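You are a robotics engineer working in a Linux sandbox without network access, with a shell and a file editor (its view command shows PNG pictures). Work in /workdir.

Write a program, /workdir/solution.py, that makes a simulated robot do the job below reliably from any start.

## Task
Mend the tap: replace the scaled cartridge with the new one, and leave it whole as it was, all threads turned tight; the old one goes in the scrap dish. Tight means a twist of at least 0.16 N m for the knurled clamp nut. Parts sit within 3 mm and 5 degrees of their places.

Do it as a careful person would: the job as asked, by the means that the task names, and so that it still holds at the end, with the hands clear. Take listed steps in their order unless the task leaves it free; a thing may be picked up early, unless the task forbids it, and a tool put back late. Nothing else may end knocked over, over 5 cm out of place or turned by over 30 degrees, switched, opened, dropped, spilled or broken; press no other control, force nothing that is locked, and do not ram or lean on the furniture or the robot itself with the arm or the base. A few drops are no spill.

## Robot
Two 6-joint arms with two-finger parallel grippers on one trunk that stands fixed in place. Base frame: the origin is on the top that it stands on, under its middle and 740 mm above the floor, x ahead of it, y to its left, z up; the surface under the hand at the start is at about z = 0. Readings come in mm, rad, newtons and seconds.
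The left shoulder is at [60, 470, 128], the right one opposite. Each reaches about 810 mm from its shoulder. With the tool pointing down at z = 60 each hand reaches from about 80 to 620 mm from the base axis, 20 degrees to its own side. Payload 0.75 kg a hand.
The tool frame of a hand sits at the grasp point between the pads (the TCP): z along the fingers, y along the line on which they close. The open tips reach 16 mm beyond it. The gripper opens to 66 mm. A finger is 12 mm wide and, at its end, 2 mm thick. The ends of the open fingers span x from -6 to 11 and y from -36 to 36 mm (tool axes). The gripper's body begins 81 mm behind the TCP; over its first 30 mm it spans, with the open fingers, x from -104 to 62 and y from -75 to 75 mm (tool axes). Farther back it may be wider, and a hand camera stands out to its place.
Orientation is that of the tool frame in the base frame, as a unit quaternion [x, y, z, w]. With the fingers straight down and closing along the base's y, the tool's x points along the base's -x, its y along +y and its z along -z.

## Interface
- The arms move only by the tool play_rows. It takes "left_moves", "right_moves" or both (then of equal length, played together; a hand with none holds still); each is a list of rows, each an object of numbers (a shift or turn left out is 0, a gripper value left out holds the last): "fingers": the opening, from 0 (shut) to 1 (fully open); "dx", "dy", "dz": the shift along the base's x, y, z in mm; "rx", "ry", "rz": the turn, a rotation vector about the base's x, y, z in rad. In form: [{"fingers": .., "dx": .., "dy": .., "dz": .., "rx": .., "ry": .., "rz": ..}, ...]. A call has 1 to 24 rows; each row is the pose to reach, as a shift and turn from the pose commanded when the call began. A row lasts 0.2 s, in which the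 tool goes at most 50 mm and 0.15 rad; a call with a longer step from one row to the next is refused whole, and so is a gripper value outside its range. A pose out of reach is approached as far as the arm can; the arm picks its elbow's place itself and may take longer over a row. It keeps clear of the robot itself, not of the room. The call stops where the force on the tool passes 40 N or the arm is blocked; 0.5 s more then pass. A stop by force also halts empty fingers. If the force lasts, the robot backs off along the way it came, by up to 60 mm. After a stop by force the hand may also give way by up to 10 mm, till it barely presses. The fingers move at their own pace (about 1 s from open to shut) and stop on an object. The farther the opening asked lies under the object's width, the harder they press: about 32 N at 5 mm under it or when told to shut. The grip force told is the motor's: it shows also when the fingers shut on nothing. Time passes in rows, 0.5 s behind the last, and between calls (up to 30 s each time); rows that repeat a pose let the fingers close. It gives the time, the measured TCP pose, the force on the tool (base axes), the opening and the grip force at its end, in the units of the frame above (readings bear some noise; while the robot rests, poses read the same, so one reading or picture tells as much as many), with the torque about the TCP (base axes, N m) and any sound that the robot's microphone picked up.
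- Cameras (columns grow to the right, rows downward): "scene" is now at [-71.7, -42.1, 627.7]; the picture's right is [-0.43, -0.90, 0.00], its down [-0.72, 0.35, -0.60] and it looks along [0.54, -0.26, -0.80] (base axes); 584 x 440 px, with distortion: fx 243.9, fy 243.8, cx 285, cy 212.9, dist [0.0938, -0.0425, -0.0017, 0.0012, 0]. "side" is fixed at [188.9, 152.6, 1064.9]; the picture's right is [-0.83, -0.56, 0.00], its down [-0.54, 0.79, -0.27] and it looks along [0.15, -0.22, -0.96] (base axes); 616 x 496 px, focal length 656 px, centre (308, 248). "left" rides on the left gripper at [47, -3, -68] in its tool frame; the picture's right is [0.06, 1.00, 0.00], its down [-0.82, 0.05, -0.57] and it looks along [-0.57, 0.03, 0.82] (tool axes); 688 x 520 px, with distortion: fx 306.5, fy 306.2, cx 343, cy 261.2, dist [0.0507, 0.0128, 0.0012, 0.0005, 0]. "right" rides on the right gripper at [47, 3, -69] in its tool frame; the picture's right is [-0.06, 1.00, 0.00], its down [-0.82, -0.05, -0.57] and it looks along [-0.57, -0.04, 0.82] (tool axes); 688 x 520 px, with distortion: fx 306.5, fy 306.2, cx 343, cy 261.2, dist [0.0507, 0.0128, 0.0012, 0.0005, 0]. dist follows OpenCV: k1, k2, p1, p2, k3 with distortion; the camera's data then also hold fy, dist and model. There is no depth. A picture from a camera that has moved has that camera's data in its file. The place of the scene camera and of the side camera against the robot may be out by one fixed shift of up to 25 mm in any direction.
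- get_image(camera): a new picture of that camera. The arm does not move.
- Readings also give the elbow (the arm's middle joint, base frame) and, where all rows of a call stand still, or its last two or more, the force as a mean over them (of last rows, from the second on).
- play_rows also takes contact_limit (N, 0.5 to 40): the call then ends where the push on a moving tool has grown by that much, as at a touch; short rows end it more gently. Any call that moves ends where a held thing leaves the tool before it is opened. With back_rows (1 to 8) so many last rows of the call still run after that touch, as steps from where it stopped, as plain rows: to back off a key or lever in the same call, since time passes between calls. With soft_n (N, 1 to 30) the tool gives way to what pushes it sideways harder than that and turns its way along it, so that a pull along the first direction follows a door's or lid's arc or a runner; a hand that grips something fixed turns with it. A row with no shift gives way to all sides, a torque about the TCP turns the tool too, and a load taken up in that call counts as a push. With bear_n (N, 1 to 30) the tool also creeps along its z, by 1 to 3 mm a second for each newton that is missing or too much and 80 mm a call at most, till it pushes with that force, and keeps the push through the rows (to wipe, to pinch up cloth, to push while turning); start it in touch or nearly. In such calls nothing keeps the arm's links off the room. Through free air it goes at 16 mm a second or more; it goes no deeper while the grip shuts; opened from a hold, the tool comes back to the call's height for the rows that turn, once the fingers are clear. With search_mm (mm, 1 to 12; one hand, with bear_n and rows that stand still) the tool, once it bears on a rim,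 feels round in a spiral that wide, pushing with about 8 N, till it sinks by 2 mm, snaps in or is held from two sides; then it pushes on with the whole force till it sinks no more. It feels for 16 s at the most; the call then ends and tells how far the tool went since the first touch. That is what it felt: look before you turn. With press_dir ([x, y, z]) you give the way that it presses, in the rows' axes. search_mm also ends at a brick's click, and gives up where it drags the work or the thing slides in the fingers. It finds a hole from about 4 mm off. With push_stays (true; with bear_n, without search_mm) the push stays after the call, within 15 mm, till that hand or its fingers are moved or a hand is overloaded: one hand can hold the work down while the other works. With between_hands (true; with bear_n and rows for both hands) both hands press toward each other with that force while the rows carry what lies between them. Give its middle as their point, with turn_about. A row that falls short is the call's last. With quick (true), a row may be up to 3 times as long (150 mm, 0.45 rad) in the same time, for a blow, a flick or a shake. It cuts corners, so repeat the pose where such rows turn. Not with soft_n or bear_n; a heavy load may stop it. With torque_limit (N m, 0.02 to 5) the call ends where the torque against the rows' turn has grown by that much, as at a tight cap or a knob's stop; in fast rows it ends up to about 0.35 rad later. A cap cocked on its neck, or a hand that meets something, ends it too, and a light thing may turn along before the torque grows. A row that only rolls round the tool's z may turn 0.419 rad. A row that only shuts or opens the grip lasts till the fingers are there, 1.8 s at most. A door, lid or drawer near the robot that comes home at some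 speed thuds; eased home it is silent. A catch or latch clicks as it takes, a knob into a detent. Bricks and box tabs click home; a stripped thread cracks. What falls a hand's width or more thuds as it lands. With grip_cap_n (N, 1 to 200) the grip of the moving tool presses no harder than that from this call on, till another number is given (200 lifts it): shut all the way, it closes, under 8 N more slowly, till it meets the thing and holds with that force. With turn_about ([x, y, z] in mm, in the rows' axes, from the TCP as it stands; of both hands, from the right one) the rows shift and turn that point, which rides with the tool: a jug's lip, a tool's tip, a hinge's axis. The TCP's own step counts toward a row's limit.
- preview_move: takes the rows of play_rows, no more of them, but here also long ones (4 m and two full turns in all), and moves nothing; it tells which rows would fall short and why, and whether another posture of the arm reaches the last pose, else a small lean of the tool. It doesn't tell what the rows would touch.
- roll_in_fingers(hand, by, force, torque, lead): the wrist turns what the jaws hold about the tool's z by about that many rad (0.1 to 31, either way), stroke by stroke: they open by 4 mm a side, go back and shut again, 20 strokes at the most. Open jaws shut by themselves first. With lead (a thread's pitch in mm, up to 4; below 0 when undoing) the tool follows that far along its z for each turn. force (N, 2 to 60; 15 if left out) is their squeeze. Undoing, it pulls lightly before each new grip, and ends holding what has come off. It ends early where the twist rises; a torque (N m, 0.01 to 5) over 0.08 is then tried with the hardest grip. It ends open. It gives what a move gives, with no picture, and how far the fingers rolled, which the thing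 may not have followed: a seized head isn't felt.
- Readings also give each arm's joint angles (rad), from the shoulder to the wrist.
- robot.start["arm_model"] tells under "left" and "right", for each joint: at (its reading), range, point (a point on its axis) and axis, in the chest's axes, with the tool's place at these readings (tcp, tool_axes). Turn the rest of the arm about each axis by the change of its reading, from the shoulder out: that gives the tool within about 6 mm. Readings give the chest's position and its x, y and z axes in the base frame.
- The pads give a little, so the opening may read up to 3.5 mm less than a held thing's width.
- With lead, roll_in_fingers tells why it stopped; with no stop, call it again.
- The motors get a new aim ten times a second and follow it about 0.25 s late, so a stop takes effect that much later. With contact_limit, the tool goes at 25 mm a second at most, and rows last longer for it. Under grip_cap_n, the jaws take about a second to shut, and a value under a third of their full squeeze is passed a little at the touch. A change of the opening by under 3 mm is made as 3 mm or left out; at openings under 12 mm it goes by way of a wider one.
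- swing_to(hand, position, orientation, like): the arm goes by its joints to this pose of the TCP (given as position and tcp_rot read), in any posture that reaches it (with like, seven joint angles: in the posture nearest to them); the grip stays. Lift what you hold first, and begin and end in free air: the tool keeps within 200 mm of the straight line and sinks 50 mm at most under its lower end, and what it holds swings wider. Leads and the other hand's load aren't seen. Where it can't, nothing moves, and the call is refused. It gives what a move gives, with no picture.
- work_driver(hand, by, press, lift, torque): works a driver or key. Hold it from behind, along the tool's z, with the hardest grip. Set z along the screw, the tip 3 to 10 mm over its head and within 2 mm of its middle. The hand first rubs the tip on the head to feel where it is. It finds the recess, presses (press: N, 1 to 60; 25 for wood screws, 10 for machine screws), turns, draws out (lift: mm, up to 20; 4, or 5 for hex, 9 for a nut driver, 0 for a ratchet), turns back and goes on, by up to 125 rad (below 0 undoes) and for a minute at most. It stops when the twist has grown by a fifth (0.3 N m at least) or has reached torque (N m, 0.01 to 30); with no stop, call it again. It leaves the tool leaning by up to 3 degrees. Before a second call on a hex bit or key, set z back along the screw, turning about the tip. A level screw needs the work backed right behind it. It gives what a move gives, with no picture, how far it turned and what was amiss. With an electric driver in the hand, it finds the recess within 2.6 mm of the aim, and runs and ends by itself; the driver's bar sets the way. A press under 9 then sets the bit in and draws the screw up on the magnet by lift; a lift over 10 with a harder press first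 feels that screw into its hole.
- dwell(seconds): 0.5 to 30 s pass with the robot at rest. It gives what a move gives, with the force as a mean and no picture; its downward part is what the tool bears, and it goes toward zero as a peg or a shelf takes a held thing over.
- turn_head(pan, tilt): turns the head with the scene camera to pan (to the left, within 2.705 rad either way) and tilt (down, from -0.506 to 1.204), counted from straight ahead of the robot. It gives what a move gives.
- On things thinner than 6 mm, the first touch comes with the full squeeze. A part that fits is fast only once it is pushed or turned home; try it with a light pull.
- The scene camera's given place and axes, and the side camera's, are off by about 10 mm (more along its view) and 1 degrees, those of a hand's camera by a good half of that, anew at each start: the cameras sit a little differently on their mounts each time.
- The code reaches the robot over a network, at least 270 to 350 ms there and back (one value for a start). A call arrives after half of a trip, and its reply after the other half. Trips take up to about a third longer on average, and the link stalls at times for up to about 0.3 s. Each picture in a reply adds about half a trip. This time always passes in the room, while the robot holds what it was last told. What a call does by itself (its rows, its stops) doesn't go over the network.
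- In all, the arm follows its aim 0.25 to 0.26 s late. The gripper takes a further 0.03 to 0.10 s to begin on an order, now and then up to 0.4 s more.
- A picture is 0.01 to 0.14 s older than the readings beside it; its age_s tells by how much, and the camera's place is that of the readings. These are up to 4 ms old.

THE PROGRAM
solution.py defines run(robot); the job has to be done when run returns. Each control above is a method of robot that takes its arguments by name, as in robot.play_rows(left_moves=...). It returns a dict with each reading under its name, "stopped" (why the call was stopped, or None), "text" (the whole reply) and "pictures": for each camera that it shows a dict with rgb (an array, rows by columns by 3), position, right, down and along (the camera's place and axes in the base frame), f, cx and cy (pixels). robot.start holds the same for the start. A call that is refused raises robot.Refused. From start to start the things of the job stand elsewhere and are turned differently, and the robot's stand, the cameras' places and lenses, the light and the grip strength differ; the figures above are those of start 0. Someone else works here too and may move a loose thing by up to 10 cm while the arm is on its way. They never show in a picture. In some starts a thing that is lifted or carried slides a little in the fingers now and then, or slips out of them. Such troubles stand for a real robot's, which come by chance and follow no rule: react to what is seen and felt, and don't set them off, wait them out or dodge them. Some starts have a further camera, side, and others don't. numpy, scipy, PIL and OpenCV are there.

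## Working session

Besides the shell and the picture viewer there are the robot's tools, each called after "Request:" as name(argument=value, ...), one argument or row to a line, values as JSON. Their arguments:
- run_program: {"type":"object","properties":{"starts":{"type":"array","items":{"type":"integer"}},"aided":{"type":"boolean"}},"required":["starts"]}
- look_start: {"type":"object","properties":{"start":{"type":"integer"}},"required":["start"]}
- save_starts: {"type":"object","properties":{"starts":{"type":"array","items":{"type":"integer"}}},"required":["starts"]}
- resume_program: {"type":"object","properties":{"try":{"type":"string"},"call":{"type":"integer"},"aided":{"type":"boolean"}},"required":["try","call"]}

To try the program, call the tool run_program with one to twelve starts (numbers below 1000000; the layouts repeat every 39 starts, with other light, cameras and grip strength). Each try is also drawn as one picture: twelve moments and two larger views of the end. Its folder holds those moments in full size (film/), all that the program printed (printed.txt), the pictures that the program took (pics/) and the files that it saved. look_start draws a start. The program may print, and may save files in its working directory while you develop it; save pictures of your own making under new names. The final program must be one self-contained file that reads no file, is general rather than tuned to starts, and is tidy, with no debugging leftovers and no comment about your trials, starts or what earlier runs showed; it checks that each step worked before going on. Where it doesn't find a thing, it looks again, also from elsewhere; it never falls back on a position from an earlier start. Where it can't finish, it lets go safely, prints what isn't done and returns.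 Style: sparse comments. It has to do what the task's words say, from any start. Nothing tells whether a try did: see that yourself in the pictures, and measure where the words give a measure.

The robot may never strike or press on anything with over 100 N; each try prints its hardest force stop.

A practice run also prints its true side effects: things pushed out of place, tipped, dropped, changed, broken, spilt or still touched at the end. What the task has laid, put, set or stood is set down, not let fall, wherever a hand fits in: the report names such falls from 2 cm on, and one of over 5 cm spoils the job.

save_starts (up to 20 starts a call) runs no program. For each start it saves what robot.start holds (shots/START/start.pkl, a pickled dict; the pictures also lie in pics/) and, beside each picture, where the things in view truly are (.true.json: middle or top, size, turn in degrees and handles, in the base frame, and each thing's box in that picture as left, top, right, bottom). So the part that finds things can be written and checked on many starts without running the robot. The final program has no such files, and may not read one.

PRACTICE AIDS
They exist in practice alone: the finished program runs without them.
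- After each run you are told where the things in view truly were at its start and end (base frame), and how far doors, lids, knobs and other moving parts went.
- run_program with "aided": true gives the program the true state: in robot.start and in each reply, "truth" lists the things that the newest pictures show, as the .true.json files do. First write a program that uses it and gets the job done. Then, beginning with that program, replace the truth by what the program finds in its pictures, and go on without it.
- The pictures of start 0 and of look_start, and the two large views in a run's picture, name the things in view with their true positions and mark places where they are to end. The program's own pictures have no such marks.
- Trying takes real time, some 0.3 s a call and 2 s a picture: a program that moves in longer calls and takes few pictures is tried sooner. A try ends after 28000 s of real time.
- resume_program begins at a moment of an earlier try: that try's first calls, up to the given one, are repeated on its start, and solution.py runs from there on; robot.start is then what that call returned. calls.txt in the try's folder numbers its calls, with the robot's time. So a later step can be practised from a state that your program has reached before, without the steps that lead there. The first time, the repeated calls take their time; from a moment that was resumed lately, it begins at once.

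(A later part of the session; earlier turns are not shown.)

```bash
cd /workdir; pip list 2>/dev/null | head -30; python3 -c "
import cv2,numpy,scipy;print(cv2.__version__,numpy.__version__,scipy.__version__)"; python3 - <<'E'
import json,pickle,glob
for i in range(39):
    s=pickle.load(open(f'shots/{i}/start.pkl','rb'))
    T={}
    for f in glob.glob(f'shots/{i}/pics/*.true.json'):
        for t in json.load(open(f))['things']:
            if 'centre' in t: T[t['name']]=t
    print(i,list(s['pictures']),s['left_position'],s['right_position'],s['chest position'],s['head pan, tilt'])
    for n in ['mixer tap body','chrome shroud','tap lever','new cartridge','scrap dish','green work board']:
        t=T.pop(n,None)
        print('    ',n,t and (t['centre'],t['size'],t['yaw'],t['tilt'],t['foot_top_z']))
    print('     others',[(n,t['centre']) for n,t in T.items()])
E
```

```text
4.12.0 2.3.5 1.16.1
0 ['scene', 'right', 'left', 'side'] [300.5, 470.4, 324.5] [300.0, -185.8, 313.2] [0.1, 0.2, 128.0] [-0.445, 0.93]
     mixer tap body ([327.0, -35.0, 62.0], [175.0, 120.0, 108.0], -96.0, 0, [8.0, 116.0])
     chrome shroud ([324.0, -67.0, 129.0], [52.0, 52.0, 61.0], -96.0, 0, [98.0, 160.0])
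     tap lever ([328.0, -32.0, 179.0], [120.0, 48.0, 38.0], -96.0, 0, [160.0, 198.0])
     new cartridge ([447.0, 86.0, 45.0], [30.0, 30.0, 74.0], 37.0, 0, [8.0, 82.0])
     scrap dish ([285.0, -200.0, 19.0], [110.0, 110.0, 22.0], -90.0, 0, [8.0, 30.0])
     green work board ([365.0, 50.0, 4.0], [680.0, 330.0, 8.0], -90.0, 0, [0.0, 8.0])
     others [('blue pyjama top', [360.0, 542.0, 36.0]), ('washing tub', [350.0, 545.0, 42.0]), ('peg tray', [340.0, -460.0, 15.0]), ('peg', [225.0, -450.0, 8.0])]
1 ['scene', 'right', 'left', 'side'] [305.3, 178.5, 313.0] [274.9, -87.7, 311.3] [0.0, 0.1, 128.1] [0.044, 0.96]
     mixer tap body ([339.0, 115.0, 62.0], [175.0, 120.0, 108.0], -124.0, 0, [8.0, 116.0])
     chrome shroud ([321.0, 88.0, 129.0], [52.0, 52.0, 61.0], -124.0, 0, [98.0, 160.0])
     tap lever ([341.0, 118.0, 179.0], [120.0, 48.0, 38.0], -124.0, 0, [160.0, 198.0])
     new cartridge ([427.0, -55.0, 45.0], [30.0, 30.0, 74.0], 37.0, 0, [8.0, 82.0])
     scrap dish ([285.0, -200.0, 19.0], [110.0, 110.0, 22.0], -90.0, 0, [8.0, 30.0])
     green work board ([365.0, 50.0, 4.0], [680.0, 330.0, 8.0], -90.0, 0, [0.0, 8.0])
     others [('leaflet', [635.0, 50.0, 133.0])]
2 ['scene', 'right', 'left', 'side'] [269.8, 102.9, 312.0] [269.7, -102.5, 312.1] [0.0, -0.1, 128.0] [-0.387, 0.845]
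     mixer tap body ([338.0, 60.0, 62.0], [175.0, 120.0, 108.0], -124.0, 0, [8.0, 116.0])
     chrome shroud ([319.0, 33.0, 129.0], [52.0, 52.0, 61.0], -124.0, 0, [98.0, 160.0])
     tap lever ([340.0, 62.0, 179.0], [120.0, 48.0, 38.0], -124.0, 0, [160.0, 198.0])
     new cartridge ([463.0, -222.0, 45.0], [30.0, 30.0, 74.0], 77.0, 0, [8.0, 82.0])
     scrap dish ([275.0, -286.0, 19.0], [110.0, 110.0, 22.0], -91.0, 0, [8.0, 30.0])
     green work board ([358.0, -37.0, 4.0], [680.0, 330.0, 8.0], -91.0, 0, [0.0, 8.0])
     others [('leaflet', [635.0, -50.0, 133.0]), ('blue pyjama top', [360.0, 442.0, 36.0])]
3 ['scene', 'right', 'left', 'side'] [258.1, 129.3, 312.4] [277.1, -81.4, 312.5] [0.1, 0.1, 128.0] [0.08, 0.962]
     mixer tap body ([385.0, 88.0, 62.0], [175.0, 120.0, 108.0], -62.0, 0, [8.0, 116.0])
     chrome shroud ([400.0, 59.0, 129.0], [52.0, 52.0, 61.0], -62.0, 0, [98.0, 160.0])
     tap lever ([383.0, 91.0, 179.0], [120.0, 48.0, 38.0], -62.0, 0, [160.0, 198.0])
     new cartridge ([336.0, -75.0, 45.0], [30.0, 30.0, 74.0], -24.0, 0, [8.0, 82.0])
     scrap dish ([240.0, -179.0, 19.0], [110.0, 110.0, 22.0], -94.0, 0, [8.0, 30.0])
     green work board ([337.0, 65.0, 4.0], [680.0, 330.0, 8.0], -94.0, 0, [0.0, 8.0])
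     others [('leaflet', [635.0, 50.0, 133.0])]
4 ['scene', 'right', 'left', 'side'] [300.6, 469.7, 324.9] [280.0, -215.8, 313.1] [0.1, -0.1, 127.9] [-0.171, 0.949]
     mixer tap body ([242.0, 19.0, 62.0], [175.0, 120.0, 108.0], -87.0, 0, [8.0, 116.0])
     chrome shroud ([244.0, -14.0, 129.0], [52.0, 52.0, 61.0], -87.0, 0, [98.0, 160.0])
     tap lever ([241.0, 22.0, 179.0], [120.0, 48.0, 38.0], -87.0, 0, [160.0, 198.0])
     new cartridge ([383.0, -250.0, 45.0], [30.0, 30.0, 74.0], 62.0, 0, [8.0, 82.0])
     scrap dish ([269.0, -301.0, 19.0], [110.0, 110.0, 22.0], -85.0, 0, [8.0, 30.0])
     green work board ([327.0, -45.0, 4.0], [680.0, 330.0, 8.0], -85.0, 0, [0.0, 8.0])
     others [('blue pyjama top', [360.0, 442.0, 36.0]), ('washing tub', [350.0, 445.0, 42.0]), ('leaflet', [635.0, -50.0, 133.0])]
5 ['scene', 'right', 'left', 'side'] [276.6, 83.2, 312.4] [256.8, -131.8, 312.3] [0.0, -0.1, 128.0] [0.021, 0.946]
     mixer tap body ([374.0, 44.0, 62.0], [175.0, 120.0, 108.0], -111.0, 0, [8.0, 116.0])
     chrome shroud ([363.0, 14.0, 129.0], [52.0, 52.0, 61.0], -111.0, 0, [98.0, 160.0])
     tap lever ([376.0, 48.0, 179.0], [120.0, 48.0, 38.0], -111.0, 0, [160.0, 198.0])
     new cartridge ([451.0, -149.0, 45.0], [30.0, 30.0, 74.0], -53.0, 0, [8.0, 82.0])
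     scrap dish ([272.0, -179.0, 19.0], [110.0, 110.0, 22.0], -89.0, 0, [8.0, 30.0])
     green work board ([350.0, 72.0, 4.0], [680.0, 330.0, 8.0], -89.0, 0, [0.0, 8.0])
     others [('leaflet', [635.0, 97.0, 133.0]), ('peg', [225.0, -450.0, 8.0])]
6 ['scene', 'right', 'left', 'side'] [280.0, 71.0, 312.3] [267.5, -232.0, 350.5] [-0.0, -0.1, 127.9] [-0.293, 0.962]
     mixer tap body ([393.0, -41.0, 62.0], [175.0, 120.0, 108.0], -128.0, 0, [8.0, 116.0])
     chrome shroud ([373.0, -66.0, 129.0], [52.0, 52.0, 61.0], -128.0, 0, [98.0, 160.0])
     tap lever ([395.0, -38.0, 179.0], [120.0, 48.0, 38.0], -128.0, 0, [160.0, 198.0])
     new cartridge ([464.0, -207.0, 45.0], [30.0, 30.0, 74.0], -55.0, 0, [8.0, 82.0])
     scrap dish ([271.0, -288.0, 19.0], [110.0, 110.0, 22.0], -90.0, 0, [8.0, 30.0])
     green work board ([353.0, -39.0, 4.0], [680.0, 330.0, 8.0], -90.0, 0, [0.0, 8.0])
     others [('leaflet', [635.0, 0.0, 133.0]), ('peg', [225.0, -500.0, 8.0])]
7 ['scene', 'right', 'left', 'side'] [260.7, 123.8, 312.8] [277.3, -80.9, 312.3] [-0.2, 0.1, 128.0] [0.005, 0.885]
     mixer tap body ([355.0, 64.0, 62.0], [175.0, 120.0, 108.0], -106.0, 0, [8.0, 116.0])
     chrome shroud ([346.0, 33.0, 129.0], [52.0, 52.0, 61.0], -106.0, 0, [98.0, 160.0])
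     tap lever ([356.0, 68.0, 179.0], [120.0, 48.0, 38.0], -106.0, 0, [160.0, 198.0])
     new cartridge ([453.0, -93.0, 45.0], [30.0, 30.0, 74.0], -122.0, 0, [8.0, 82.0])
     scrap dish ([268.0, -220.0, 19.0], [110.0, 110.0, 22.0], -87.0, 0, [8.0, 30.0])
     green work board ([336.0, 33.0, 4.0], [680.0, 330.0, 8.0], -87.0, 0, [0.0, 8.0])
     others [('leaflet', [632.0, 93.0, 133.0])]
8 ['scene', 'right', 'left', 'side'] [285.3, 209.2, 340.5] [276.7, -82.9, 311.9] [0.1, -0.2, 127.9] [-0.159, 0.803]
     mixer tap body ([350.0, 130.0, 62.0], [175.0, 120.0, 108.0], -74.0, 0, [8.0, 116.0])
     chrome shroud ([359.0, 98.0, 129.0], [52.0, 52.0, 61.0], -74.0, 0, [98.0, 160.0])
     tap lever ([349.0, 133.0, 179.0], [120.0, 48.0, 38.0], -74.0, 0, [160.0, 198.0])
     new cartridge ([445.0, -39.0, 45.0], [30.0, 30.0, 74.0], -15.0, 0, [8.0, 82.0])
     scrap dish ([259.0, -180.0, 19.0], [110.0, 110.0, 22.0], -90.0, 0, [8.0, 30.0])
     green work board ([339.0, 70.0, 4.0], [680.0, 330.0, 8.0], -90.0, 0, [0.0, 8.0])
     others [('leaflet', [622.0, 87.0, 133.0])]
9 ['scene', 'right', 'left', 'side'] [301.2, 186.4, 312.4] [300.3, -470.1, 324.4] [0.1, 0.1, 128.1] [0.099, 0.815]
     mixer tap body ([331.0, 114.0, 62.0], [175.0, 120.0, 108.0], -62.0, 0, [8.0, 116.0])
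     chrome shroud ([346.0, 85.0, 129.0], [52.0, 52.0, 61.0], -62.0, 0, [98.0, 160.0])
     tap lever ([330.0, 117.0, 179.0], [120.0, 48.0, 38.0], -62.0, 0, [160.0, 198.0])
     new cartridge ([332.0, -22.0, 45.0], [30.0, 30.0, 74.0], 95.0, 0, [8.0, 82.0])
     scrap dish ([245.0, -177.0, 19.0], [110.0, 110.0, 22.0], -94.0, 0, [8.0, 30.0])
     green work board ([341.0, 67.0, 4.0], [680.0, 330.0, 8.0], -94.0, 0, [0.0, 8.0])
     others [('peg tray', [340.0, -460.0, 15.0]), ('peg', [225.0, -450.0, 8.0]), ('leaflet', [635.0, 50.0, 133.0])]
10 ['scene', 'right', 'left', 'side'] [312.7, 277.5, 313.6] [300.5, -469.4, 324.5] [0.1, -0.0, 128.1] [-0.012, 1.021]
     mixer tap body ([363.0, 155.0, 62.0], [175.0, 120.0, 108.0], -124.0, 0, [8.0, 116.0])
     chrome shroud ([344.0, 128.0, 129.0], [52.0, 52.0, 61.0], -124.0, 0, [98.0, 160.0])
     tap lever ([364.0, 157.0, 179.0], [120.0, 48.0, 38.0], -124.0, 0, [160.0, 198.0])
     new cartridge ([391.0, -141.0, 45.0], [30.0, 30.0, 74.0], -80.0, 0, [8.0, 82.0])
     scrap dish ([268.0, -185.0, 19.0], [110.0, 110.0, 22.0], -90.0, 0, [8.0, 30.0])
     green work board ([348.0, 65.0, 4.0], [680.0, 330.0, 8.0], -90.0, 0, [0.0, 8.0])
     others [('peg tray', [340.0, -460.0, 15.0]), ('peg', [225.0, -450.0, 8.0]), ('blue pyjama top', [359.0, 542.0, 36.0]), ('washing tub', [350.0, 545.0, 42.0])]
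11 ['scene', 'right', 'left', 'side'] [255.2, 135.1, 312.6] [300.4, -469.9, 325.0] [0.1, 0.1, 127.9] [-0.185, 1.066]
     mixer tap body ([340.0, 102.0, 62.0], [175.0, 120.0, 108.0], -66.0, 0, [8.0, 116.0])
     chrome shroud ([353.0, 72.0, 129.0], [52.0, 52.0, 61.0], -66.0, 0, [98.0, 160.0])
     tap lever ([338.0, 105.0, 179.0], [120.0, 48.0, 38.0], -66.0, 0, [160.0, 198.0])
     new cartridge ([359.0, -126.0, 45.0], [30.0, 30.0, 74.0], -147.0, 0, [8.0, 82.0])
     scrap dish ([245.0, -189.0, 19.0], [110.0, 110.0, 22.0], -93.0, 0, [8.0, 30.0])
     green work board ([339.0, 56.0, 4.0], [680.0, 330.0, 8.0], -93.0, 0, [0.0, 8.0])
     others [('peg tray', [340.0, -460.0, 15.0]), ('peg', [225.0, -450.0, 8.0]), ('leaflet', [635.0, 50.0, 133.0])]
12 ['scene', 'right', 'left', 'side'] [303.1, 181.6, 312.7] [300.6, -470.3, 324.6] [-0.2, 0.1, 128.0] [0.328, 1.009]
     mixer tap body ([257.0, 117.0, 62.0], [175.0, 120.0, 108.0], -87.0, 0, [8.0, 116.0])
     chrome shroud ([259.0, 84.0, 129.0], [52.0, 52.0, 61.0], -87.0, 0, [98.0, 160.0])
     tap lever ([257.0, 120.0, 179.0], [120.0, 48.0, 38.0], -87.0, 0, [160.0, 198.0])
     new cartridge ([416.0, -136.0, 45.0], [30.0, 30.0, 74.0], -53.0, 0, [8.0, 82.0])
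     scrap dish ([278.0, -190.0, 19.0], [110.0, 110.0, 22.0], -87.0, 0, [8.0, 30.0])
     green work board ([347.0, 63.0, 4.0], [680.0, 330.0, 8.0], -87.0, 0, [0.0, 8.0])
     others [('peg tray', [340.0, -460.0, 15.0]), ('peg', [225.0, -450.0, 8.0]), ('leaflet', [645.0, 29.0, 133.0])]
13 ['scene', 'right', 'left', 'side'] [264.1, 117.4, 312.8] [265.0, -114.3, 312.6] [0.0, -0.0, 128.0] [0.028, 0.843]
     mixer tap body ([290.0, 68.0, 62.0], [175.0, 120.0, 108.0], -55.0, 0, [8.0, 116.0])
     chrome shroud ([308.0, 41.0, 129.0], [52.0, 52.0, 61.0], -55.0, 0, [98.0, 160.0])
     tap lever ([288.0, 71.0, 179.0], [120.0, 48.0, 38.0], -55.0, 0, [160.0, 198.0])
     new cartridge ([439.0, -135.0, 45.0], [30.0, 30.0, 74.0], -162.0, 0, [8.0, 82.0])
     scrap dish ([238.0, -239.0, 19.0], [110.0, 110.0, 22.0], -94.0, 0, [8.0, 30.0])
     green work board ([335.0, 5.0, 4.0], [680.0, 330.0, 8.0], -94.0, 0, [0.0, 8.0])
     others [('leaflet', [635.0, 50.0, 133.0])]
14 ['scene', 'right', 'left', 'side'] [299.4, 188.0, 312.7] [278.6, -75.2, 311.8] [-0.0, -0.1, 128.0] [0.033, 0.997]
     mixer tap body ([274.0, 126.0, 62.0], [175.0, 120.0, 108.0], -97.0, 0, [8.0, 116.0])
     chrome shroud ([270.0, 94.0, 129.0], [52.0, 52.0, 61.0], -97.0, 0, [98.0, 160.0])
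     tap lever ([274.0, 129.0, 179.0], [120.0, 48.0, 38.0], -97.0, 0, [160.0, 198.0])
     new cartridge ([390.0, -79.0, 45.0], [30.0, 30.0, 74.0], 142.0, 0, [8.0, 82.0])
     scrap dish ([275.0, -195.0, 19.0], [110.0, 110.0, 22.0], -85.0, 0, [8.0, 30.0])
     green work board ([332.0, 62.0, 4.0], [680.0, 330.0, 8.0], -85.0, 0, [0.0, 8.0])
     others [('leaflet', [642.0, 31.0, 133.0])]
15 ['scene', 'right', 'left', 'side'] [272.6, 93.4, 312.4] [261.2, -122.9, 312.9] [-0.1, 0.1, 128.1] [-0.316, 0.862]
     mixer tap body ([317.0, 42.0, 62.0], [175.0, 120.0, 108.0], -127.0, 0, [8.0, 116.0])
     chrome shroud ([297.0, 16.0, 129.0], [52.0, 52.0, 61.0], -127.0, 0, [98.0, 160.0])
     tap lever ([319.0, 45.0, 179.0], [120.0, 48.0, 38.0], -127.0, 0, [160.0, 198.0])
     new cartridge ([360.0, -100.0, 45.0], [30.0, 30.0, 74.0], 125.0, 0, [8.0, 82.0])
     scrap dish ([271.0, -199.0, 19.0], [110.0, 110.0, 22.0], -91.0, 0, [8.0, 30.0])
     green work board ([355.0, 49.0, 4.0], [680.0, 330.0, 8.0], -91.0, 0, [0.0, 8.0])
     others [('leaflet', [635.0, 50.0, 133.0])]
16 ['scene', 'right', 'left', 'side'] [300.5, 470.4, 324.6] [337.3, -330.1, 314.1] [0.1, -0.1, 127.9] [-0.344, 0.885]
     mixer tap body ([386.0, -96.0, 62.0], [175.0, 120.0, 108.0], -104.0, 0, [8.0, 116.0])
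     chrome shroud ([378.0, -128.0, 129.0], [52.0, 52.0, 61.0], -104.0, 0, [98.0, 160.0])
     tap lever ([386.0, -93.0, 179.0], [120.0, 48.0, 38.0], -104.0, 0, [160.0, 198.0])
     new cartridge ([451.0, -270.0, 45.0], [30.0, 30.0, 74.0], 165.0, 0, [8.0, 82.0])
     scrap dish ([254.0, -315.0, 19.0], [110.0, 110.0, 22.0], -92.0, 0, [8.0, 30.0])
     green work board ([344.0, -68.0, 4.0], [680.0, 330.0, 8.0], -92.0, 0, [0.0, 8.0])
     others [('blue pyjama top', [359.0, 442.0, 36.0]), ('washing tub', [350.0, 445.0, 42.0]), ('peg tray', [340.0, -560.0, 15.0]), ('peg', [225.0, -550.0, 8.0])]
17 ['scene', 'right', 'left', 'side'] [291.4, 200.9, 313.0] [278.9, -73.2, 312.0] [-0.1, -0.0, 127.9] [0.065, 0.852]
     mixer tap body ([399.0, 139.0, 62.0], [175.0, 120.0, 108.0], -133.0, 0, [8.0, 116.0])
     chrome shroud ([377.0, 115.0, 129.0], [52.0, 52.0, 61.0], -133.0, 0, [98.0, 160.0])
     tap lever ([401.0, 142.0, 179.0], [120.0, 48.0, 38.0], -133.0, 0, [160.0, 198.0])
     new cartridge ([442.0, -35.0, 45.0], [30.0, 30.0, 74.0], 179.0, 0, [8.0, 82.0])
     scrap dish ([285.0, -200.0, 19.0], [110.0, 110.0, 22.0], -90.0, 0, [8.0, 30.0])
     green work board ([365.0, 50.0, 4.0], [680.0, 330.0, 8.0], -90.0, 0, [0.0, 8.0])
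     others [('leaflet', [638.0, 53.0, 133.0]), ('blue pyjama top', [360.0, 542.0, 36.0])]
18 ['scene', 'right', 'left', 'side'] [300.7, 470.0, 324.8] [270.0, -228.1, 313.1] [-0.0, 0.2, 128.1] [-0.452, 1.063]
     mixer tap body ([287.0, -26.0, 62.0], [175.0, 120.0, 108.0], -96.0, 0, [8.0, 116.0])
     chrome shroud ([284.0, -59.0, 129.0], [52.0, 52.0, 61.0], -96.0, 0, [98.0, 160.0])
     tap lever ([288.0, -23.0, 179.0], [120.0, 48.0, 38.0], -96.0, 0, [160.0, 198.0])
     new cartridge ([399.0, -173.0, 45.0], [30.0, 30.0, 74.0], -32.0, 0, [8.0, 82.0])
     scrap dish ([269.0, -215.0, 19.0], [110.0, 110.0, 22.0], -88.0, 0, [8.0, 30.0])
     green work board ([341.0, 38.0, 4.0], [680.0, 330.0, 8.0], -88.0, 0, [0.0, 8.0])
     others [('blue pyjama top', [360.0, 542.0, 36.0]), ('washing tub', [350.0, 545.0, 42.0]), ('peg', [225.0, -450.0, 8.0]), ('peg tray', [340.0, -460.0, 15.0])]
19 ['scene', 'right', 'left', 'side'] [300.6, 470.0, 324.1] [279.6, -395.7, 313.9] [-0.0, -0.0, 128.1] [-0.574, 0.967]
     mixer tap body ([269.0, -101.0, 62.0], [175.0, 120.0, 108.0], -93.0, 0, [8.0, 116.0])
     chrome shroud ([267.0, -133.0, 129.0], [52.0, 52.0, 61.0], -93.0, 0, [98.0, 160.0])
     tap lever ([269.0, -97.0, 179.0], [120.0, 48.0, 38.0], -93.0, 0, [160.0, 198.0])
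     new cartridge ([367.0, -144.0, 45.0], [30.0, 30.0, 74.0], -52.0, 0, [8.0, 82.0])
     scrap dish ([233.0, -286.0, 19.0], [110.0, 110.0, 22.0], -95.0, 0, [8.0, 30.0])
     green work board None
     others [('blue pyjama top', [360.0, 442.0, 36.0]), ('washing tub', [350.0, 445.0, 42.0]), ('peg', [225.0, -550.0, 8.0]), ('peg tray', [340.0, -560.0, 15.0])]
20 ['scene', 'right', 'left', 'side'] [300.7, 470.2, 324.4] [306.9, -174.9, 312.1] [0.1, 0.1, 127.9] [-0.459, 1.049]
     mixer tap body ([286.0, 10.0, 62.0], [175.0, 120.0, 108.0], -109.0, 0, [8.0, 116.0])
     chrome shroud ([275.0, -20.0, 129.0], [52.0, 52.0, 61.0], -109.0, 0, [98.0, 160.0])
     tap lever ([287.0, 13.0, 179.0], [120.0, 48.0, 38.0], -109.0, 0, [160.0, 198.0])
     new cartridge ([358.0, -165.0, 45.0], [30.0, 30.0, 74.0], -143.0, 0, [8.0, 82.0])
     scrap dish ([253.0, -189.0, 19.0], [110.0, 110.0, 22.0], -92.0, 0, [8.0, 30.0])
     green work board ([341.0, 58.0, 4.0], [680.0, 330.0, 8.0], -92.0, 0, [0.0, 8.0])
     others [('blue pyjama top', [360.0, 542.0, 36.0]), ('washing tub', [350.0, 545.0, 42.0]), ('peg tray', [340.0, -460.0, 15.0]), ('peg', [225.0, -450.0, 8.0])]
21 ['scene', 'right', 'left', 'side'] [263.9, 117.4, 312.4] [260.1, -123.5, 312.1] [-0.0, -0.1, 128.2] [-0.033, 0.983]
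     mixer tap body ([343.0, 87.0, 62.0], [175.0, 120.0, 108.0], -91.0, 0, [8.0, 116.0])
     chrome shroud ([342.0, 55.0, 129.0], [52.0, 52.0, 61.0], -91.0, 0, [98.0, 160.0])
     tap lever ([343.0, 91.0, 179.0], [120.0, 48.0, 38.0], -91.0, 0, [160.0, 198.0])
     new cartridge ([364.0, -134.0, 45.0], [30.0, 30.0, 74.0], 134.0, 0, [8.0, 82.0])
     scrap dish ([272.0, -258.0, 19.0], [110.0, 110.0, 22.0], -91.0, 0, [8.0, 30.0])
     green work board ([355.0, -9.0, 4.0], [680.0, 330.0, 8.0], -91.0, 0, [0.0, 8.0])
     others [('leaflet', [635.0, 0.0, 133.0])]
22 ['scene', 'right', 'left', 'side'] [268.4, 105.9, 312.6] [255.5, -133.3, 312.4] [-0.1, 0.1, 128.1] [-0.037, 0.979]
     mixer tap body ([346.0, 46.0, 62.0], [175.0, 120.0, 108.0], -100.0, 0, [8.0, 116.0])
     chrome shroud ([340.0, 14.0, 129.0], [52.0, 52.0, 61.0], -100.0, 0, [98.0, 160.0])
     tap lever ([346.0, 49.0, 179.0], [120.0, 48.0, 38.0], -100.0, 0, [160.0, 198.0])
     new cartridge ([484.0, -162.0, 45.0], [30.0, 30.0, 74.0], -18.0, 0, [8.0, 82.0])
     scrap dish ([277.0, -249.0, 19.0], [110.0, 110.0, 22.0], -86.0, 0, [8.0, 30.0])
     green work board ([341.0, 6.0, 4.0], [680.0, 330.0, 8.0], -86.0, 0, [0.0, 8.0])
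     others [('leaflet', [635.0, 50.0, 133.0]), ('peg', [225.0, -450.0, 8.0])]
23 ['scene', 'right', 'left', 'side'] [300.9, 469.5, 329.2] [298.4, -292.4, 333.6] [0.0, 0.0, 127.8] [-0.253, 1.056]
     mixer tap body ([350.0, -48.0, 62.0], [175.0, 120.0, 108.0], -88.0, 0, [8.0, 116.0])
     chrome shroud ([351.0, -80.0, 129.0], [52.0, 52.0, 61.0], -88.0, 0, [98.0, 160.0])
     tap lever ([349.0, -45.0, 179.0], [120.0, 48.0, 38.0], -88.0, 0, [160.0, 198.0])
     new cartridge ([441.0, -191.0, 45.0], [30.0, 30.0, 74.0], 9.0, 0, [8.0, 82.0])
     scrap dish ([257.0, -373.0, 19.0], [110.0, 110.0, 22.0], -88.0, 0, [8.0, 30.0])
     green work board ([331.0, -121.0, 4.0], [680.0, 330.0, 8.0], -88.0, 0, [0.0, 8.0])
     others [('blue pyjama top', [360.0, 442.0, 36.0]), ('washing tub', [350.0, 445.0, 42.0]), ('peg tray', [340.0, -560.0, 15.0]), ('peg', [225.0, -550.0, 8.0])]
24 ['scene', 'right', 'left', 'side'] [300.5, 470.2, 324.4] [293.3, -298.3, 313.3] [-0.1, -0.0, 128.0] [-0.504, 0.972]
     mixer tap body ([298.0, -63.0, 62.0], [175.0, 120.0, 108.0], -95.0, 0, [8.0, 116.0])
     chrome shroud ([295.0, -95.0, 129.0], [52.0, 52.0, 61.0], -95.0, 0, [98.0, 160.0])
     tap lever ([298.0, -59.0, 179.0], [120.0, 48.0, 38.0], -95.0, 0, [160.0, 198.0])
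     new cartridge ([462.0, -139.0, 45.0], [30.0, 30.0, 74.0], -145.0, 0, [8.0, 82.0])
     scrap dish ([263.0, -321.0, 19.0], [110.0, 110.0, 22.0], -90.0, 0, [8.0, 30.0])
     green work board ([342.0, -71.0, 4.0], [680.0, 330.0, 8.0], -90.0, 0, [0.0, 8.0])
     others [('blue pyjama top', [360.0, 442.0, 36.0]), ('washing tub', [350.0, 445.0, 42.0]), ('peg', [225.0, -550.0, 8.0]), ('peg tray', [340.0, -560.0, 15.0])]
25 ['scene', 'right', 'left', 'side'] [271.2, 98.6, 312.4] [265.2, -113.7, 312.3] [0.0, 0.0, 127.8] [-0.12, 0.962]
     mixer tap body ([317.0, 15.0, 62.0], [175.0, 120.0, 108.0], -42.0, 0, [8.0, 116.0])
     chrome shroud ([341.0, -7.0, 129.0], [52.0, 52.0, 61.0], -42.0, 0, [98.0, 160.0])
     tap lever ([314.0, 17.0, 179.0], [120.0, 48.0, 38.0], -42.0, 0, [160.0, 198.0])
     new cartridge ([426.0, -189.0, 45.0], [30.0, 30.0, 74.0], -174.0, 0, [8.0, 82.0])
     scrap dish ([274.0, -221.0, 19.0], [110.0, 110.0, 22.0], -90.0, 0, [8.0, 30.0])
     green work board ([355.0, 29.0, 4.0], [680.0, 330.0, 8.0], -90.0, 0, [0.0, 8.0])
     others [('leaflet', [644.0, -20.0, 133.0])]
26 ['scene', 'right', 'left', 'side'] [316.3, 274.2, 313.1] [300.4, -470.1, 324.2] [-0.0, 0.1, 127.9] [-0.075, 0.956]
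     mixer tap body ([298.0, 146.0, 62.0], [175.0, 120.0, 108.0], -72.0, 0, [8.0, 116.0])
     chrome shroud ([308.0, 115.0, 129.0], [52.0, 52.0, 61.0], -72.0, 0, [98.0, 160.0])
     tap lever ([297.0, 149.0, 179.0], [120.0, 48.0, 38.0], -72.0, 0, [160.0, 198.0])
     new cartridge ([398.0, -133.0, 45.0], [30.0, 30.0, 74.0], 105.0, 0, [8.0, 82.0])
     scrap dish ([278.0, -188.0, 19.0], [110.0, 110.0, 22.0], -88.0, 0, [8.0, 30.0])
     green work board ([349.0, 65.0, 4.0], [680.0, 330.0, 8.0], -88.0, 0, [0.0, 8.0])
     others [('peg tray', [340.0, -460.0, 15.0]), ('peg', [225.0, -450.0, 8.0]), ('blue pyjama top', [359.0, 542.0, 36.0]), ('washing tub', [350.0, 545.0, 42.0]), ('leaflet', [635.0, 50.0, 133.0])]
27 ['scene', 'right', 'left', 'side'] [261.6, 122.3, 312.9] [300.7, -470.3, 324.5] [0.0, -0.1, 128.1] [0.154, 1.129]
     mixer tap body ([321.0, 107.0, 62.0], [175.0, 120.0, 108.0], -64.0, 0, [8.0, 116.0])
     chrome shroud ([336.0, 78.0, 129.0], [52.0, 52.0, 61.0], -64.0, 0, [98.0, 160.0])
     tap lever ([320.0, 110.0, 179.0], [120.0, 48.0, 38.0], -64.0, 0, [160.0, 198.0])
     new cartridge ([368.0, -123.0, 45.0], [30.0, 30.0, 74.0], 175.0, 0, [8.0, 82.0])
     scrap dish ([279.0, -235.0, 19.0], [110.0, 110.0, 22.0], -89.0, 0, [8.0, 30.0])
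     green work board ([357.0, 16.0, 4.0], [680.0, 330.0, 8.0], -89.0, 0, [0.0, 8.0])
     others [('peg tray', [340.0, -510.0, 15.0]), ('peg', [225.0, -500.0, 8.0]), ('leaflet', [635.0, 0.0, 133.0])]
28 ['scene', 'right', 'left', 'side'] [275.7, 84.9, 312.1] [254.6, -136.8, 312.6] [-0.0, -0.1, 128.0] [-0.03, 0.962]
     mixer tap body ([408.0, 56.0, 62.0], [175.0, 120.0, 108.0], -113.0, 0, [8.0, 116.0])
     chrome shroud ([395.0, 26.0, 129.0], [52.0, 52.0, 61.0], -113.0, 0, [98.0, 160.0])
     tap lever ([409.0, 59.0, 179.0], [120.0, 48.0, 38.0], -113.0, 0, [160.0, 198.0])
     new cartridge ([413.0, -173.0, 45.0], [30.0, 30.0, 74.0], -108.0, 0, [8.0, 82.0])
     scrap dish ([283.0, -217.0, 19.0], [110.0, 110.0, 22.0], -90.0, 0, [8.0, 30.0])
     green work board ([361.0, 33.0, 4.0], [680.0, 330.0, 8.0], -90.0, 0, [0.0, 8.0])
     others [('leaflet', [640.0, 63.0, 133.0]), ('peg', [225.0, -450.0, 8.0])]
29 ['scene', 'right', 'left', 'side'] [257.7, 132.3, 312.2] [300.4, -469.9, 324.7] [0.1, -0.1, 128.1] [-0.297, 0.873]
     mixer tap body ([339.0, 91.0, 62.0], [175.0, 120.0, 108.0], -145.0, 0, [8.0, 116.0])
     chrome shroud ([313.0, 72.0, 129.0], [52.0, 52.0, 61.0], -145.0, 0, [98.0, 160.0])
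     tap lever ([342.0, 93.0, 179.0], [120.0, 48.0, 38.0], -145.0, 0, [160.0, 198.0])
     new cartridge ([438.0, -146.0, 45.0], [30.0, 30.0, 74.0], 95.0, 0, [8.0, 82.0])
     scrap dish ([250.0, -217.0, 19.0], [110.0, 110.0, 22.0], -92.0, 0, [8.0, 30.0])
     green work board ([337.0, 31.0, 4.0], [680.0, 330.0, 8.0], -92.0, 0, [0.0, 8.0])
     others [('peg tray', [340.0, -460.0, 15.0]), ('peg', [225.0, -450.0, 8.0]), ('leaflet', [630.0, 18.0, 133.0])]
30 ['scene', 'right', 'left', 'side'] [302.7, 183.0, 312.8] [271.0, -98.5, 312.2] [0.0, -0.1, 128.1] [0.049, 1.035]
     mixer tap body ([287.0, 76.0, 62.0], [175.0, 120.0, 108.0], -126.0, 0, [8.0, 116.0])
     chrome shroud ([268.0, 50.0, 129.0], [52.0, 52.0, 61.0], -126.0, 0, [98.0, 160.0])
     tap lever ([289.0, 79.0, 179.0], [120.0, 48.0, 38.0], -126.0, 0, [160.0, 198.0])
     new cartridge ([330.0, -98.0, 45.0], [30.0, 30.0, 74.0], 111.0, 0, [8.0, 82.0])
     scrap dish ([256.0, -204.0, 19.0], [110.0, 110.0, 22.0], -90.0, 0, [8.0, 30.0])
     green work board ([335.0, 46.0, 4.0], [680.0, 330.0, 8.0], -90.0, 0, [0.0, 8.0])
     others [('leaflet', [643.0, 136.0, 133.0])]
31 ['scene', 'right', 'left', 'side'] [253.6, 138.1, 312.9] [266.3, -110.6, 312.1] [-0.0, 0.2, 128.0] [0.056, 0.977]
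     mixer tap body ([353.0, 75.0, 62.0], [175.0, 120.0, 108.0], -140.0, 0, [8.0, 116.0])
     chrome shroud ([328.0, 54.0, 129.0], [52.0, 52.0, 61.0], -140.0, 0, [98.0, 160.0])
     tap lever ([356.0, 77.0, 179.0], [120.0, 48.0, 38.0], -140.0, 0, [160.0, 198.0])
     new cartridge ([346.0, -93.0, 45.0], [30.0, 30.0, 74.0], 106.0, 0, [8.0, 82.0])
     scrap dish ([233.0, -206.0, 19.0], [110.0, 110.0, 22.0], -94.0, 0, [8.0, 30.0])
     green work board ([330.0, 38.0, 4.0], [680.0, 330.0, 8.0], -94.0, 0, [0.0, 8.0])
     others []
32 ['scene', 'right', 'left', 'side'] [258.3, 128.6, 312.5] [281.4, -63.3, 312.1] [-0.0, 0.0, 128.0] [0.028, 0.834]
     mixer tap body ([398.0, 112.0, 62.0], [175.0, 120.0, 108.0], -86.0, 0, [8.0, 116.0])
     chrome shroud ([401.0, 80.0, 129.0], [52.0, 52.0, 61.0], -86.0, 0, [98.0, 160.0])
     tap lever ([398.0, 116.0, 179.0], [120.0, 48.0, 38.0], -86.0, 0, [160.0, 198.0])
     new cartridge ([375.0, -37.0, 45.0], [30.0, 30.0, 74.0], 94.0, 0, [8.0, 82.0])
     scrap dish ([277.0, -193.0, 19.0], [110.0, 110.0, 22.0], -91.0, 0, [8.0, 30.0])
     green work board ([360.0, 56.0, 4.0], [680.0, 330.0, 8.0], -91.0, 0, [0.0, 8.0])
     others [('leaflet', [638.0, 52.0, 133.0])]
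33 ['scene', 'right', 'left', 'side'] [281.3, 65.6, 312.2] [274.6, -223.6, 313.0] [0.0, -0.1, 127.8] [-0.426, 1.122]
     mixer tap body ([337.0, -14.0, 62.0], [175.0, 120.0, 108.0], -65.0, 0, [8.0, 116.0])
     chrome shroud ([351.0, -44.0, 129.0], [52.0, 52.0, 61.0], -65.0, 0, [98.0, 160.0])
     tap lever ([336.0, -11.0, 179.0], [120.0, 48.0, 38.0], -65.0, 0, [160.0, 198.0])
     new cartridge ([444.0, -160.0, 45.0], [30.0, 30.0, 74.0], -152.0, 0, [8.0, 82.0])
     scrap dish ([267.0, -228.0, 19.0], [110.0, 110.0, 22.0], -90.0, 0, [8.0, 30.0])
     green work board ([345.0, 23.0, 4.0], [680.0, 330.0, 8.0], -90.0, 0, [0.0, 8.0])
     others [('peg', [225.0, -450.0, 8.0]), ('peg tray', [340.0, -460.0, 15.0]), ('leaflet', [635.0, 4.0, 133.0])]
34 ['scene', 'right', 'left', 'side'] [300.8, 470.2, 324.5] [315.1, -275.4, 313.4] [0.1, -0.1, 128.2] [-0.511, 1.031]
     mixer tap body ([257.0, -35.0, 62.0], [175.0, 120.0, 108.0], -77.0, 0, [8.0, 116.0])
     chrome shroud ([264.0, -67.0, 129.0], [52.0, 52.0, 61.0], -77.0, 0, [98.0, 160.0])
     tap lever ([256.0, -32.0, 179.0], [120.0, 48.0, 38.0], -77.0, 0, [160.0, 198.0])
     new cartridge ([361.0, -170.0, 45.0], [30.0, 30.0, 74.0], 91.0, 0, [8.0, 82.0])
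     scrap dish ([267.0, -214.0, 19.0], [110.0, 110.0, 22.0], -87.0, 0, [8.0, 30.0])
     green work board ([333.0, 40.0, 4.0], [680.0, 330.0, 8.0], -87.0, 0, [0.0, 8.0])
     others [('blue pyjama top', [360.0, 542.0, 36.0]), ('washing tub', [350.0, 545.0, 42.0]), ('peg tray', [340.0, -460.0, 15.0]), ('peg', [225.0, -450.0, 8.0])]
35 ['scene', 'right', 'left', 'side'] [306.7, 175.8, 313.0] [300.6, -470.2, 324.7] [-0.1, -0.1, 128.0] [-0.222, 0.983]
     mixer tap body ([354.0, 133.0, 62.0], [175.0, 120.0, 108.0], -123.0, 0, [8.0, 116.0])
     chrome shroud ([336.0, 106.0, 129.0], [52.0, 52.0, 61.0], -123.0, 0, [98.0, 160.0])
     tap lever ([355.0, 136.0, 179.0], [120.0, 48.0, 38.0], -123.0, 0, [160.0, 198.0])
     new cartridge ([477.0, -30.0, 45.0], [30.0, 30.0, 74.0], -69.0, 0, [8.0, 82.0])
     scrap dish ([278.0, -199.0, 19.0], [110.0, 110.0, 22.0], -89.0, 0, [8.0, 30.0])
     green work board ([354.0, 52.0, 4.0], [680.0, 330.0, 8.0], -89.0, 0, [0.0, 8.0])
     others [('peg tray', [340.0, -460.0, 15.0]), ('peg', [225.0, -450.0, 8.0]), ('leaflet', [635.0, 50.0, 133.0])]
36 ['scene', 'right', 'left', 'side'] [300.6, 186.6, 312.5] [280.1, -70.7, 311.9] [0.0, 0.1, 128.1] [-0.169, 0.841]
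     mixer tap body ([377.0, 125.0, 62.0], [175.0, 120.0, 108.0], -55.0, 0, [8.0, 116.0])
     chrome shroud ([395.0, 98.0, 129.0], [52.0, 52.0, 61.0], -55.0, 0, [98.0, 160.0])
     tap lever ([375.0, 128.0, 179.0], [120.0, 48.0, 38.0], -55.0, 0, [160.0, 198.0])
     new cartridge ([333.0, -84.0, 45.0], [30.0, 30.0, 74.0], 36.0, 0, [8.0, 82.0])
     scrap dish ([285.0, -200.0, 19.0], [110.0, 110.0, 22.0], -90.0, 0, [8.0, 30.0])
     green work board ([365.0, 50.0, 4.0], [680.0, 330.0, 8.0], -90.0, 0, [0.0, 8.0])
     others [('leaflet', [640.0, 58.0, 133.0])]
37 ['scene', 'right', 'left', 'side'] [291.2, 200.7, 312.9] [300.4, -470.2, 324.3] [-0.1, 0.1, 128.0] [-0.072, 0.955]
     mixer tap body ([276.0, 143.0, 62.0], [175.0, 120.0, 108.0], -98.0, 0, [8.0, 116.0])
     chrome shroud ([272.0, 111.0, 129.0], [52.0, 52.0, 61.0], -98.0, 0, [98.0, 160.0])
     tap lever ([277.0, 146.0, 179.0], [120.0, 48.0, 38.0], -98.0, 0, [160.0, 198.0])
     new cartridge ([408.0, -70.0, 45.0], [30.0, 30.0, 74.0], -106.0, 0, [8.0, 82.0])
     scrap dish ([260.0, -180.0, 19.0], [110.0, 110.0, 22.0], -92.0, 0, [8.0, 30.0])
     green work board ([347.0, 68.0, 4.0], [680.0, 330.0, 8.0], -92.0, 0, [0.0, 8.0])
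     others [('peg tray', [340.0, -460.0, 15.0]), ('peg', [225.0, -450.0, 8.0]), ('leaflet', [635.0, 50.0, 133.0]), ('blue pyjama top', [359.0, 542.0, 36.0])]
38 ['scene', 'right', 'left', 'side'] [256.0, 134.2, 312.7] [273.9, -90.3, 312.1] [-0.0, 0.0, 128.2] [0.054, 0.794]
     mixer tap body ([382.0, 114.0, 62.0], [175.0, 120.0, 108.0], -40.0, 0, [8.0, 116.0])
     chrome shroud ([407.0, 93.0, 129.0], [52.0, 52.0, 61.0], -40.0, 0, [98.0, 160.0])
     tap lever ([380.0, 116.0, 179.0], [120.0, 48.0, 38.0], -40.0, 0, [160.0, 198.0])
     new cartridge ([455.0, -31.0, 45.0], [30.0, 30.0, 74.0], -88.0, 0, [8.0, 82.0])
     scrap dish ([279.0, -222.0, 19.0], [110.0, 110.0, 22.0], -90.0, 0, [8.0, 30.0])
     green work board ([360.0, 28.0, 4.0], [680.0, 330.0, 8.0], -90.0, 0, [0.0, 8.0])
     others [('leaflet', [635.0, 50.0, 133.0])]
```

```bash
cd /workdir; mkdir -p dev; python3 - <<'E'
import cv2,numpy as np
ims=[cv2.imread(f'shots/{i}/pics/000_scene.png') for i in (1,2,3,5,8,13)]
cv2.imwrite('dev/m.png',np.vstack([np.hstack(ims[:3]),np.hstack(ims[3:])]))
E
```

```text
(no output)
```

View /workdir/dev/m.png

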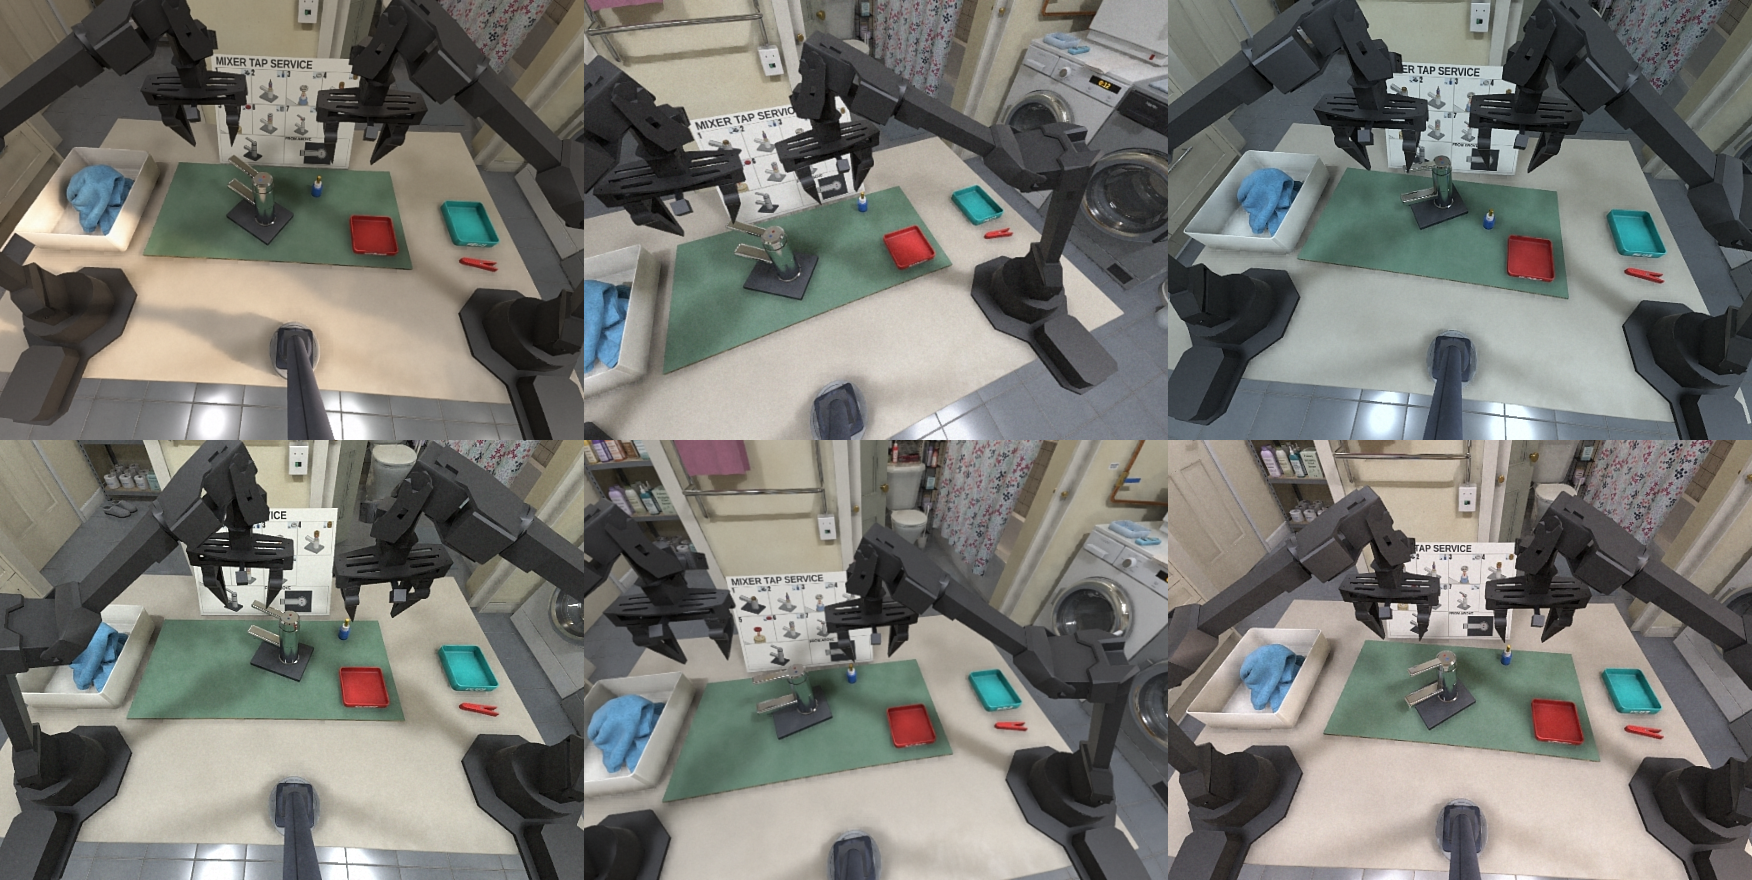

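```bash
cd /workdir; cat > dev/base.py <<'E'
import numpy as np, cv2, pickle
from scipy.spatial.transform import Rotation as Rot
DOWN=np.diag([-1.,1.,-1.])
def rz(a): return Rot.from_rotvec([0,0,a]).as_matrix()
def ry(a): return Rot.from_rotvec([0,a,0]).as_matrix()
def rx(a): return Rot.from_rotvec([a,0,0]).as_matrix()
def rv(R): return Rot.from_matrix(R).as_rotvec()
class X:
    def __init__(s,robot):
        s.r=robot; s.last=robot.start; s.n=0
    def pos(s,h): return np.array(s.last[h+'_position'],float)
    def rot(s,h): return Rot.from_quat(s.last[h+'_tcp_rot']).as_matrix()
    def call(s,name,show=False,**k):
        r=getattr(s.r,name)(**k)
        if 'left_position' in r: s.last=r
        if show: print('>>',name,{a:b for a,b in k.items() if 'moves' not in a},'\n',r['text'], list(r.get('pictures',{})))
        return r
    def st(s,h,tag=''):
        r=s.last
        print(tag,'t',r['t'],'p',r[h+'_position'],'rot',np.round(np.degrees(rv(s.rot(h)@DOWN.T)),1),'F',r[h+'_wrist_force'],'M',r[h+'_moment'],'w',r[h+'_gripper_width'],r[h+'_finger_force'],'stop',r['stopped'])
    def rel(s,h,d=(0,0,0),w=(0,0,0),step=35,astep=.12,fingers=None,hold=0,show=False,**k):
        d=np.array(d,float);w=np.array(w,float)
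        n=max(1,int(np.ceil(max(np.linalg.norm(d)/step,np.linalg.norm(w)/astep))))
        done=0
        while done<n:
            m=min(n-done,24-hold)
            rows=[]
            for i in list(range(1,m+1))+[m]*hold:
                a=d*i/n;b=w*i/n
                row=dict(dx=a[0],dy=a[1],dz=a[2],rx=b[0],ry=b[1],rz=b[2])
                if fingers is not None: row['fingers']=fingers
                rows.append({q:float(v) for q,v in row.items()})
            r=s.call('play_rows',show,**{h+'_moves':rows},**k)
            done+=m
            if r['stopped']: break
        return r
    def go(s,h,p,R=None,fix=0,**k):
        for i in range(1+fix):
            r=s.rel(h,np.array(p)-s.pos(h),rv(R@s.rot(h).T) if R is not None else (0,0,0),**k)
        return r
    def snap(s,cam,name):
        r=s.r.get_image(camera=cam)
        p=r['pictures'][cam]
        d={k:v for k,v in r.items() if k!='pictures'}
        d['pic']=p; d['last']={k:v for k,v in s.last.items() if k!='pictures'}
        pickle.dump(d,open(name+'.pkl','wb'))
        cv2.imwrite(name+'.png',p['rgb'][...,::-1])
        return p
def truth(r,name):
    return [t for t in r['truth'] if t['name']==name and 'centre' in t][0]
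E
cat > dev/e1.py <<'E'
def run(robot):
    x=X(robot)
    print([k for k in robot.start])
    h='left'
    x.go(h,[400,200,300],DOWN,show=True)
    x.go(h,[470,130,200],ry(-0.9)@DOWN); x.st(h)
    x.snap(h,'leaf1')
    x.go(h,[490,-10,220],ry(-0.9)@DOWN); x.st(h)
    x.snap(h,'leaf2')
    x.go(h,[500,140,140],ry(-0.9)@DOWN); x.st(h)
    x.snap(h,'leaf3')
    x.go(h,[500,140,250],ry(-0.9)@DOWN); x.st(h)
    x.go(h,[400,200,300],DOWN)
    x.go(h,[440,86,120],DOWN);x.st(h)
    x.snap(h,'cart1')
    x.go(h,[440,86,260],DOWN);x.st(h)
    x.go(h,[300,400,300],DOWN)
    h='right'
    x.go(h,[324,-67,260],DOWN);x.st(h)
    x.snap(h,'tap1')
    r=robot.get_image(camera='scene'); print(r['text'],[k for k in r])
    x.call('dwell',True,seconds=1)
    print(robot.preview_move(right_moves=[dict(dx=500,dy=0,dz=0)]))
E
cat dev/base.py dev/e1.py > solution.py
```

```text
(no output)
```

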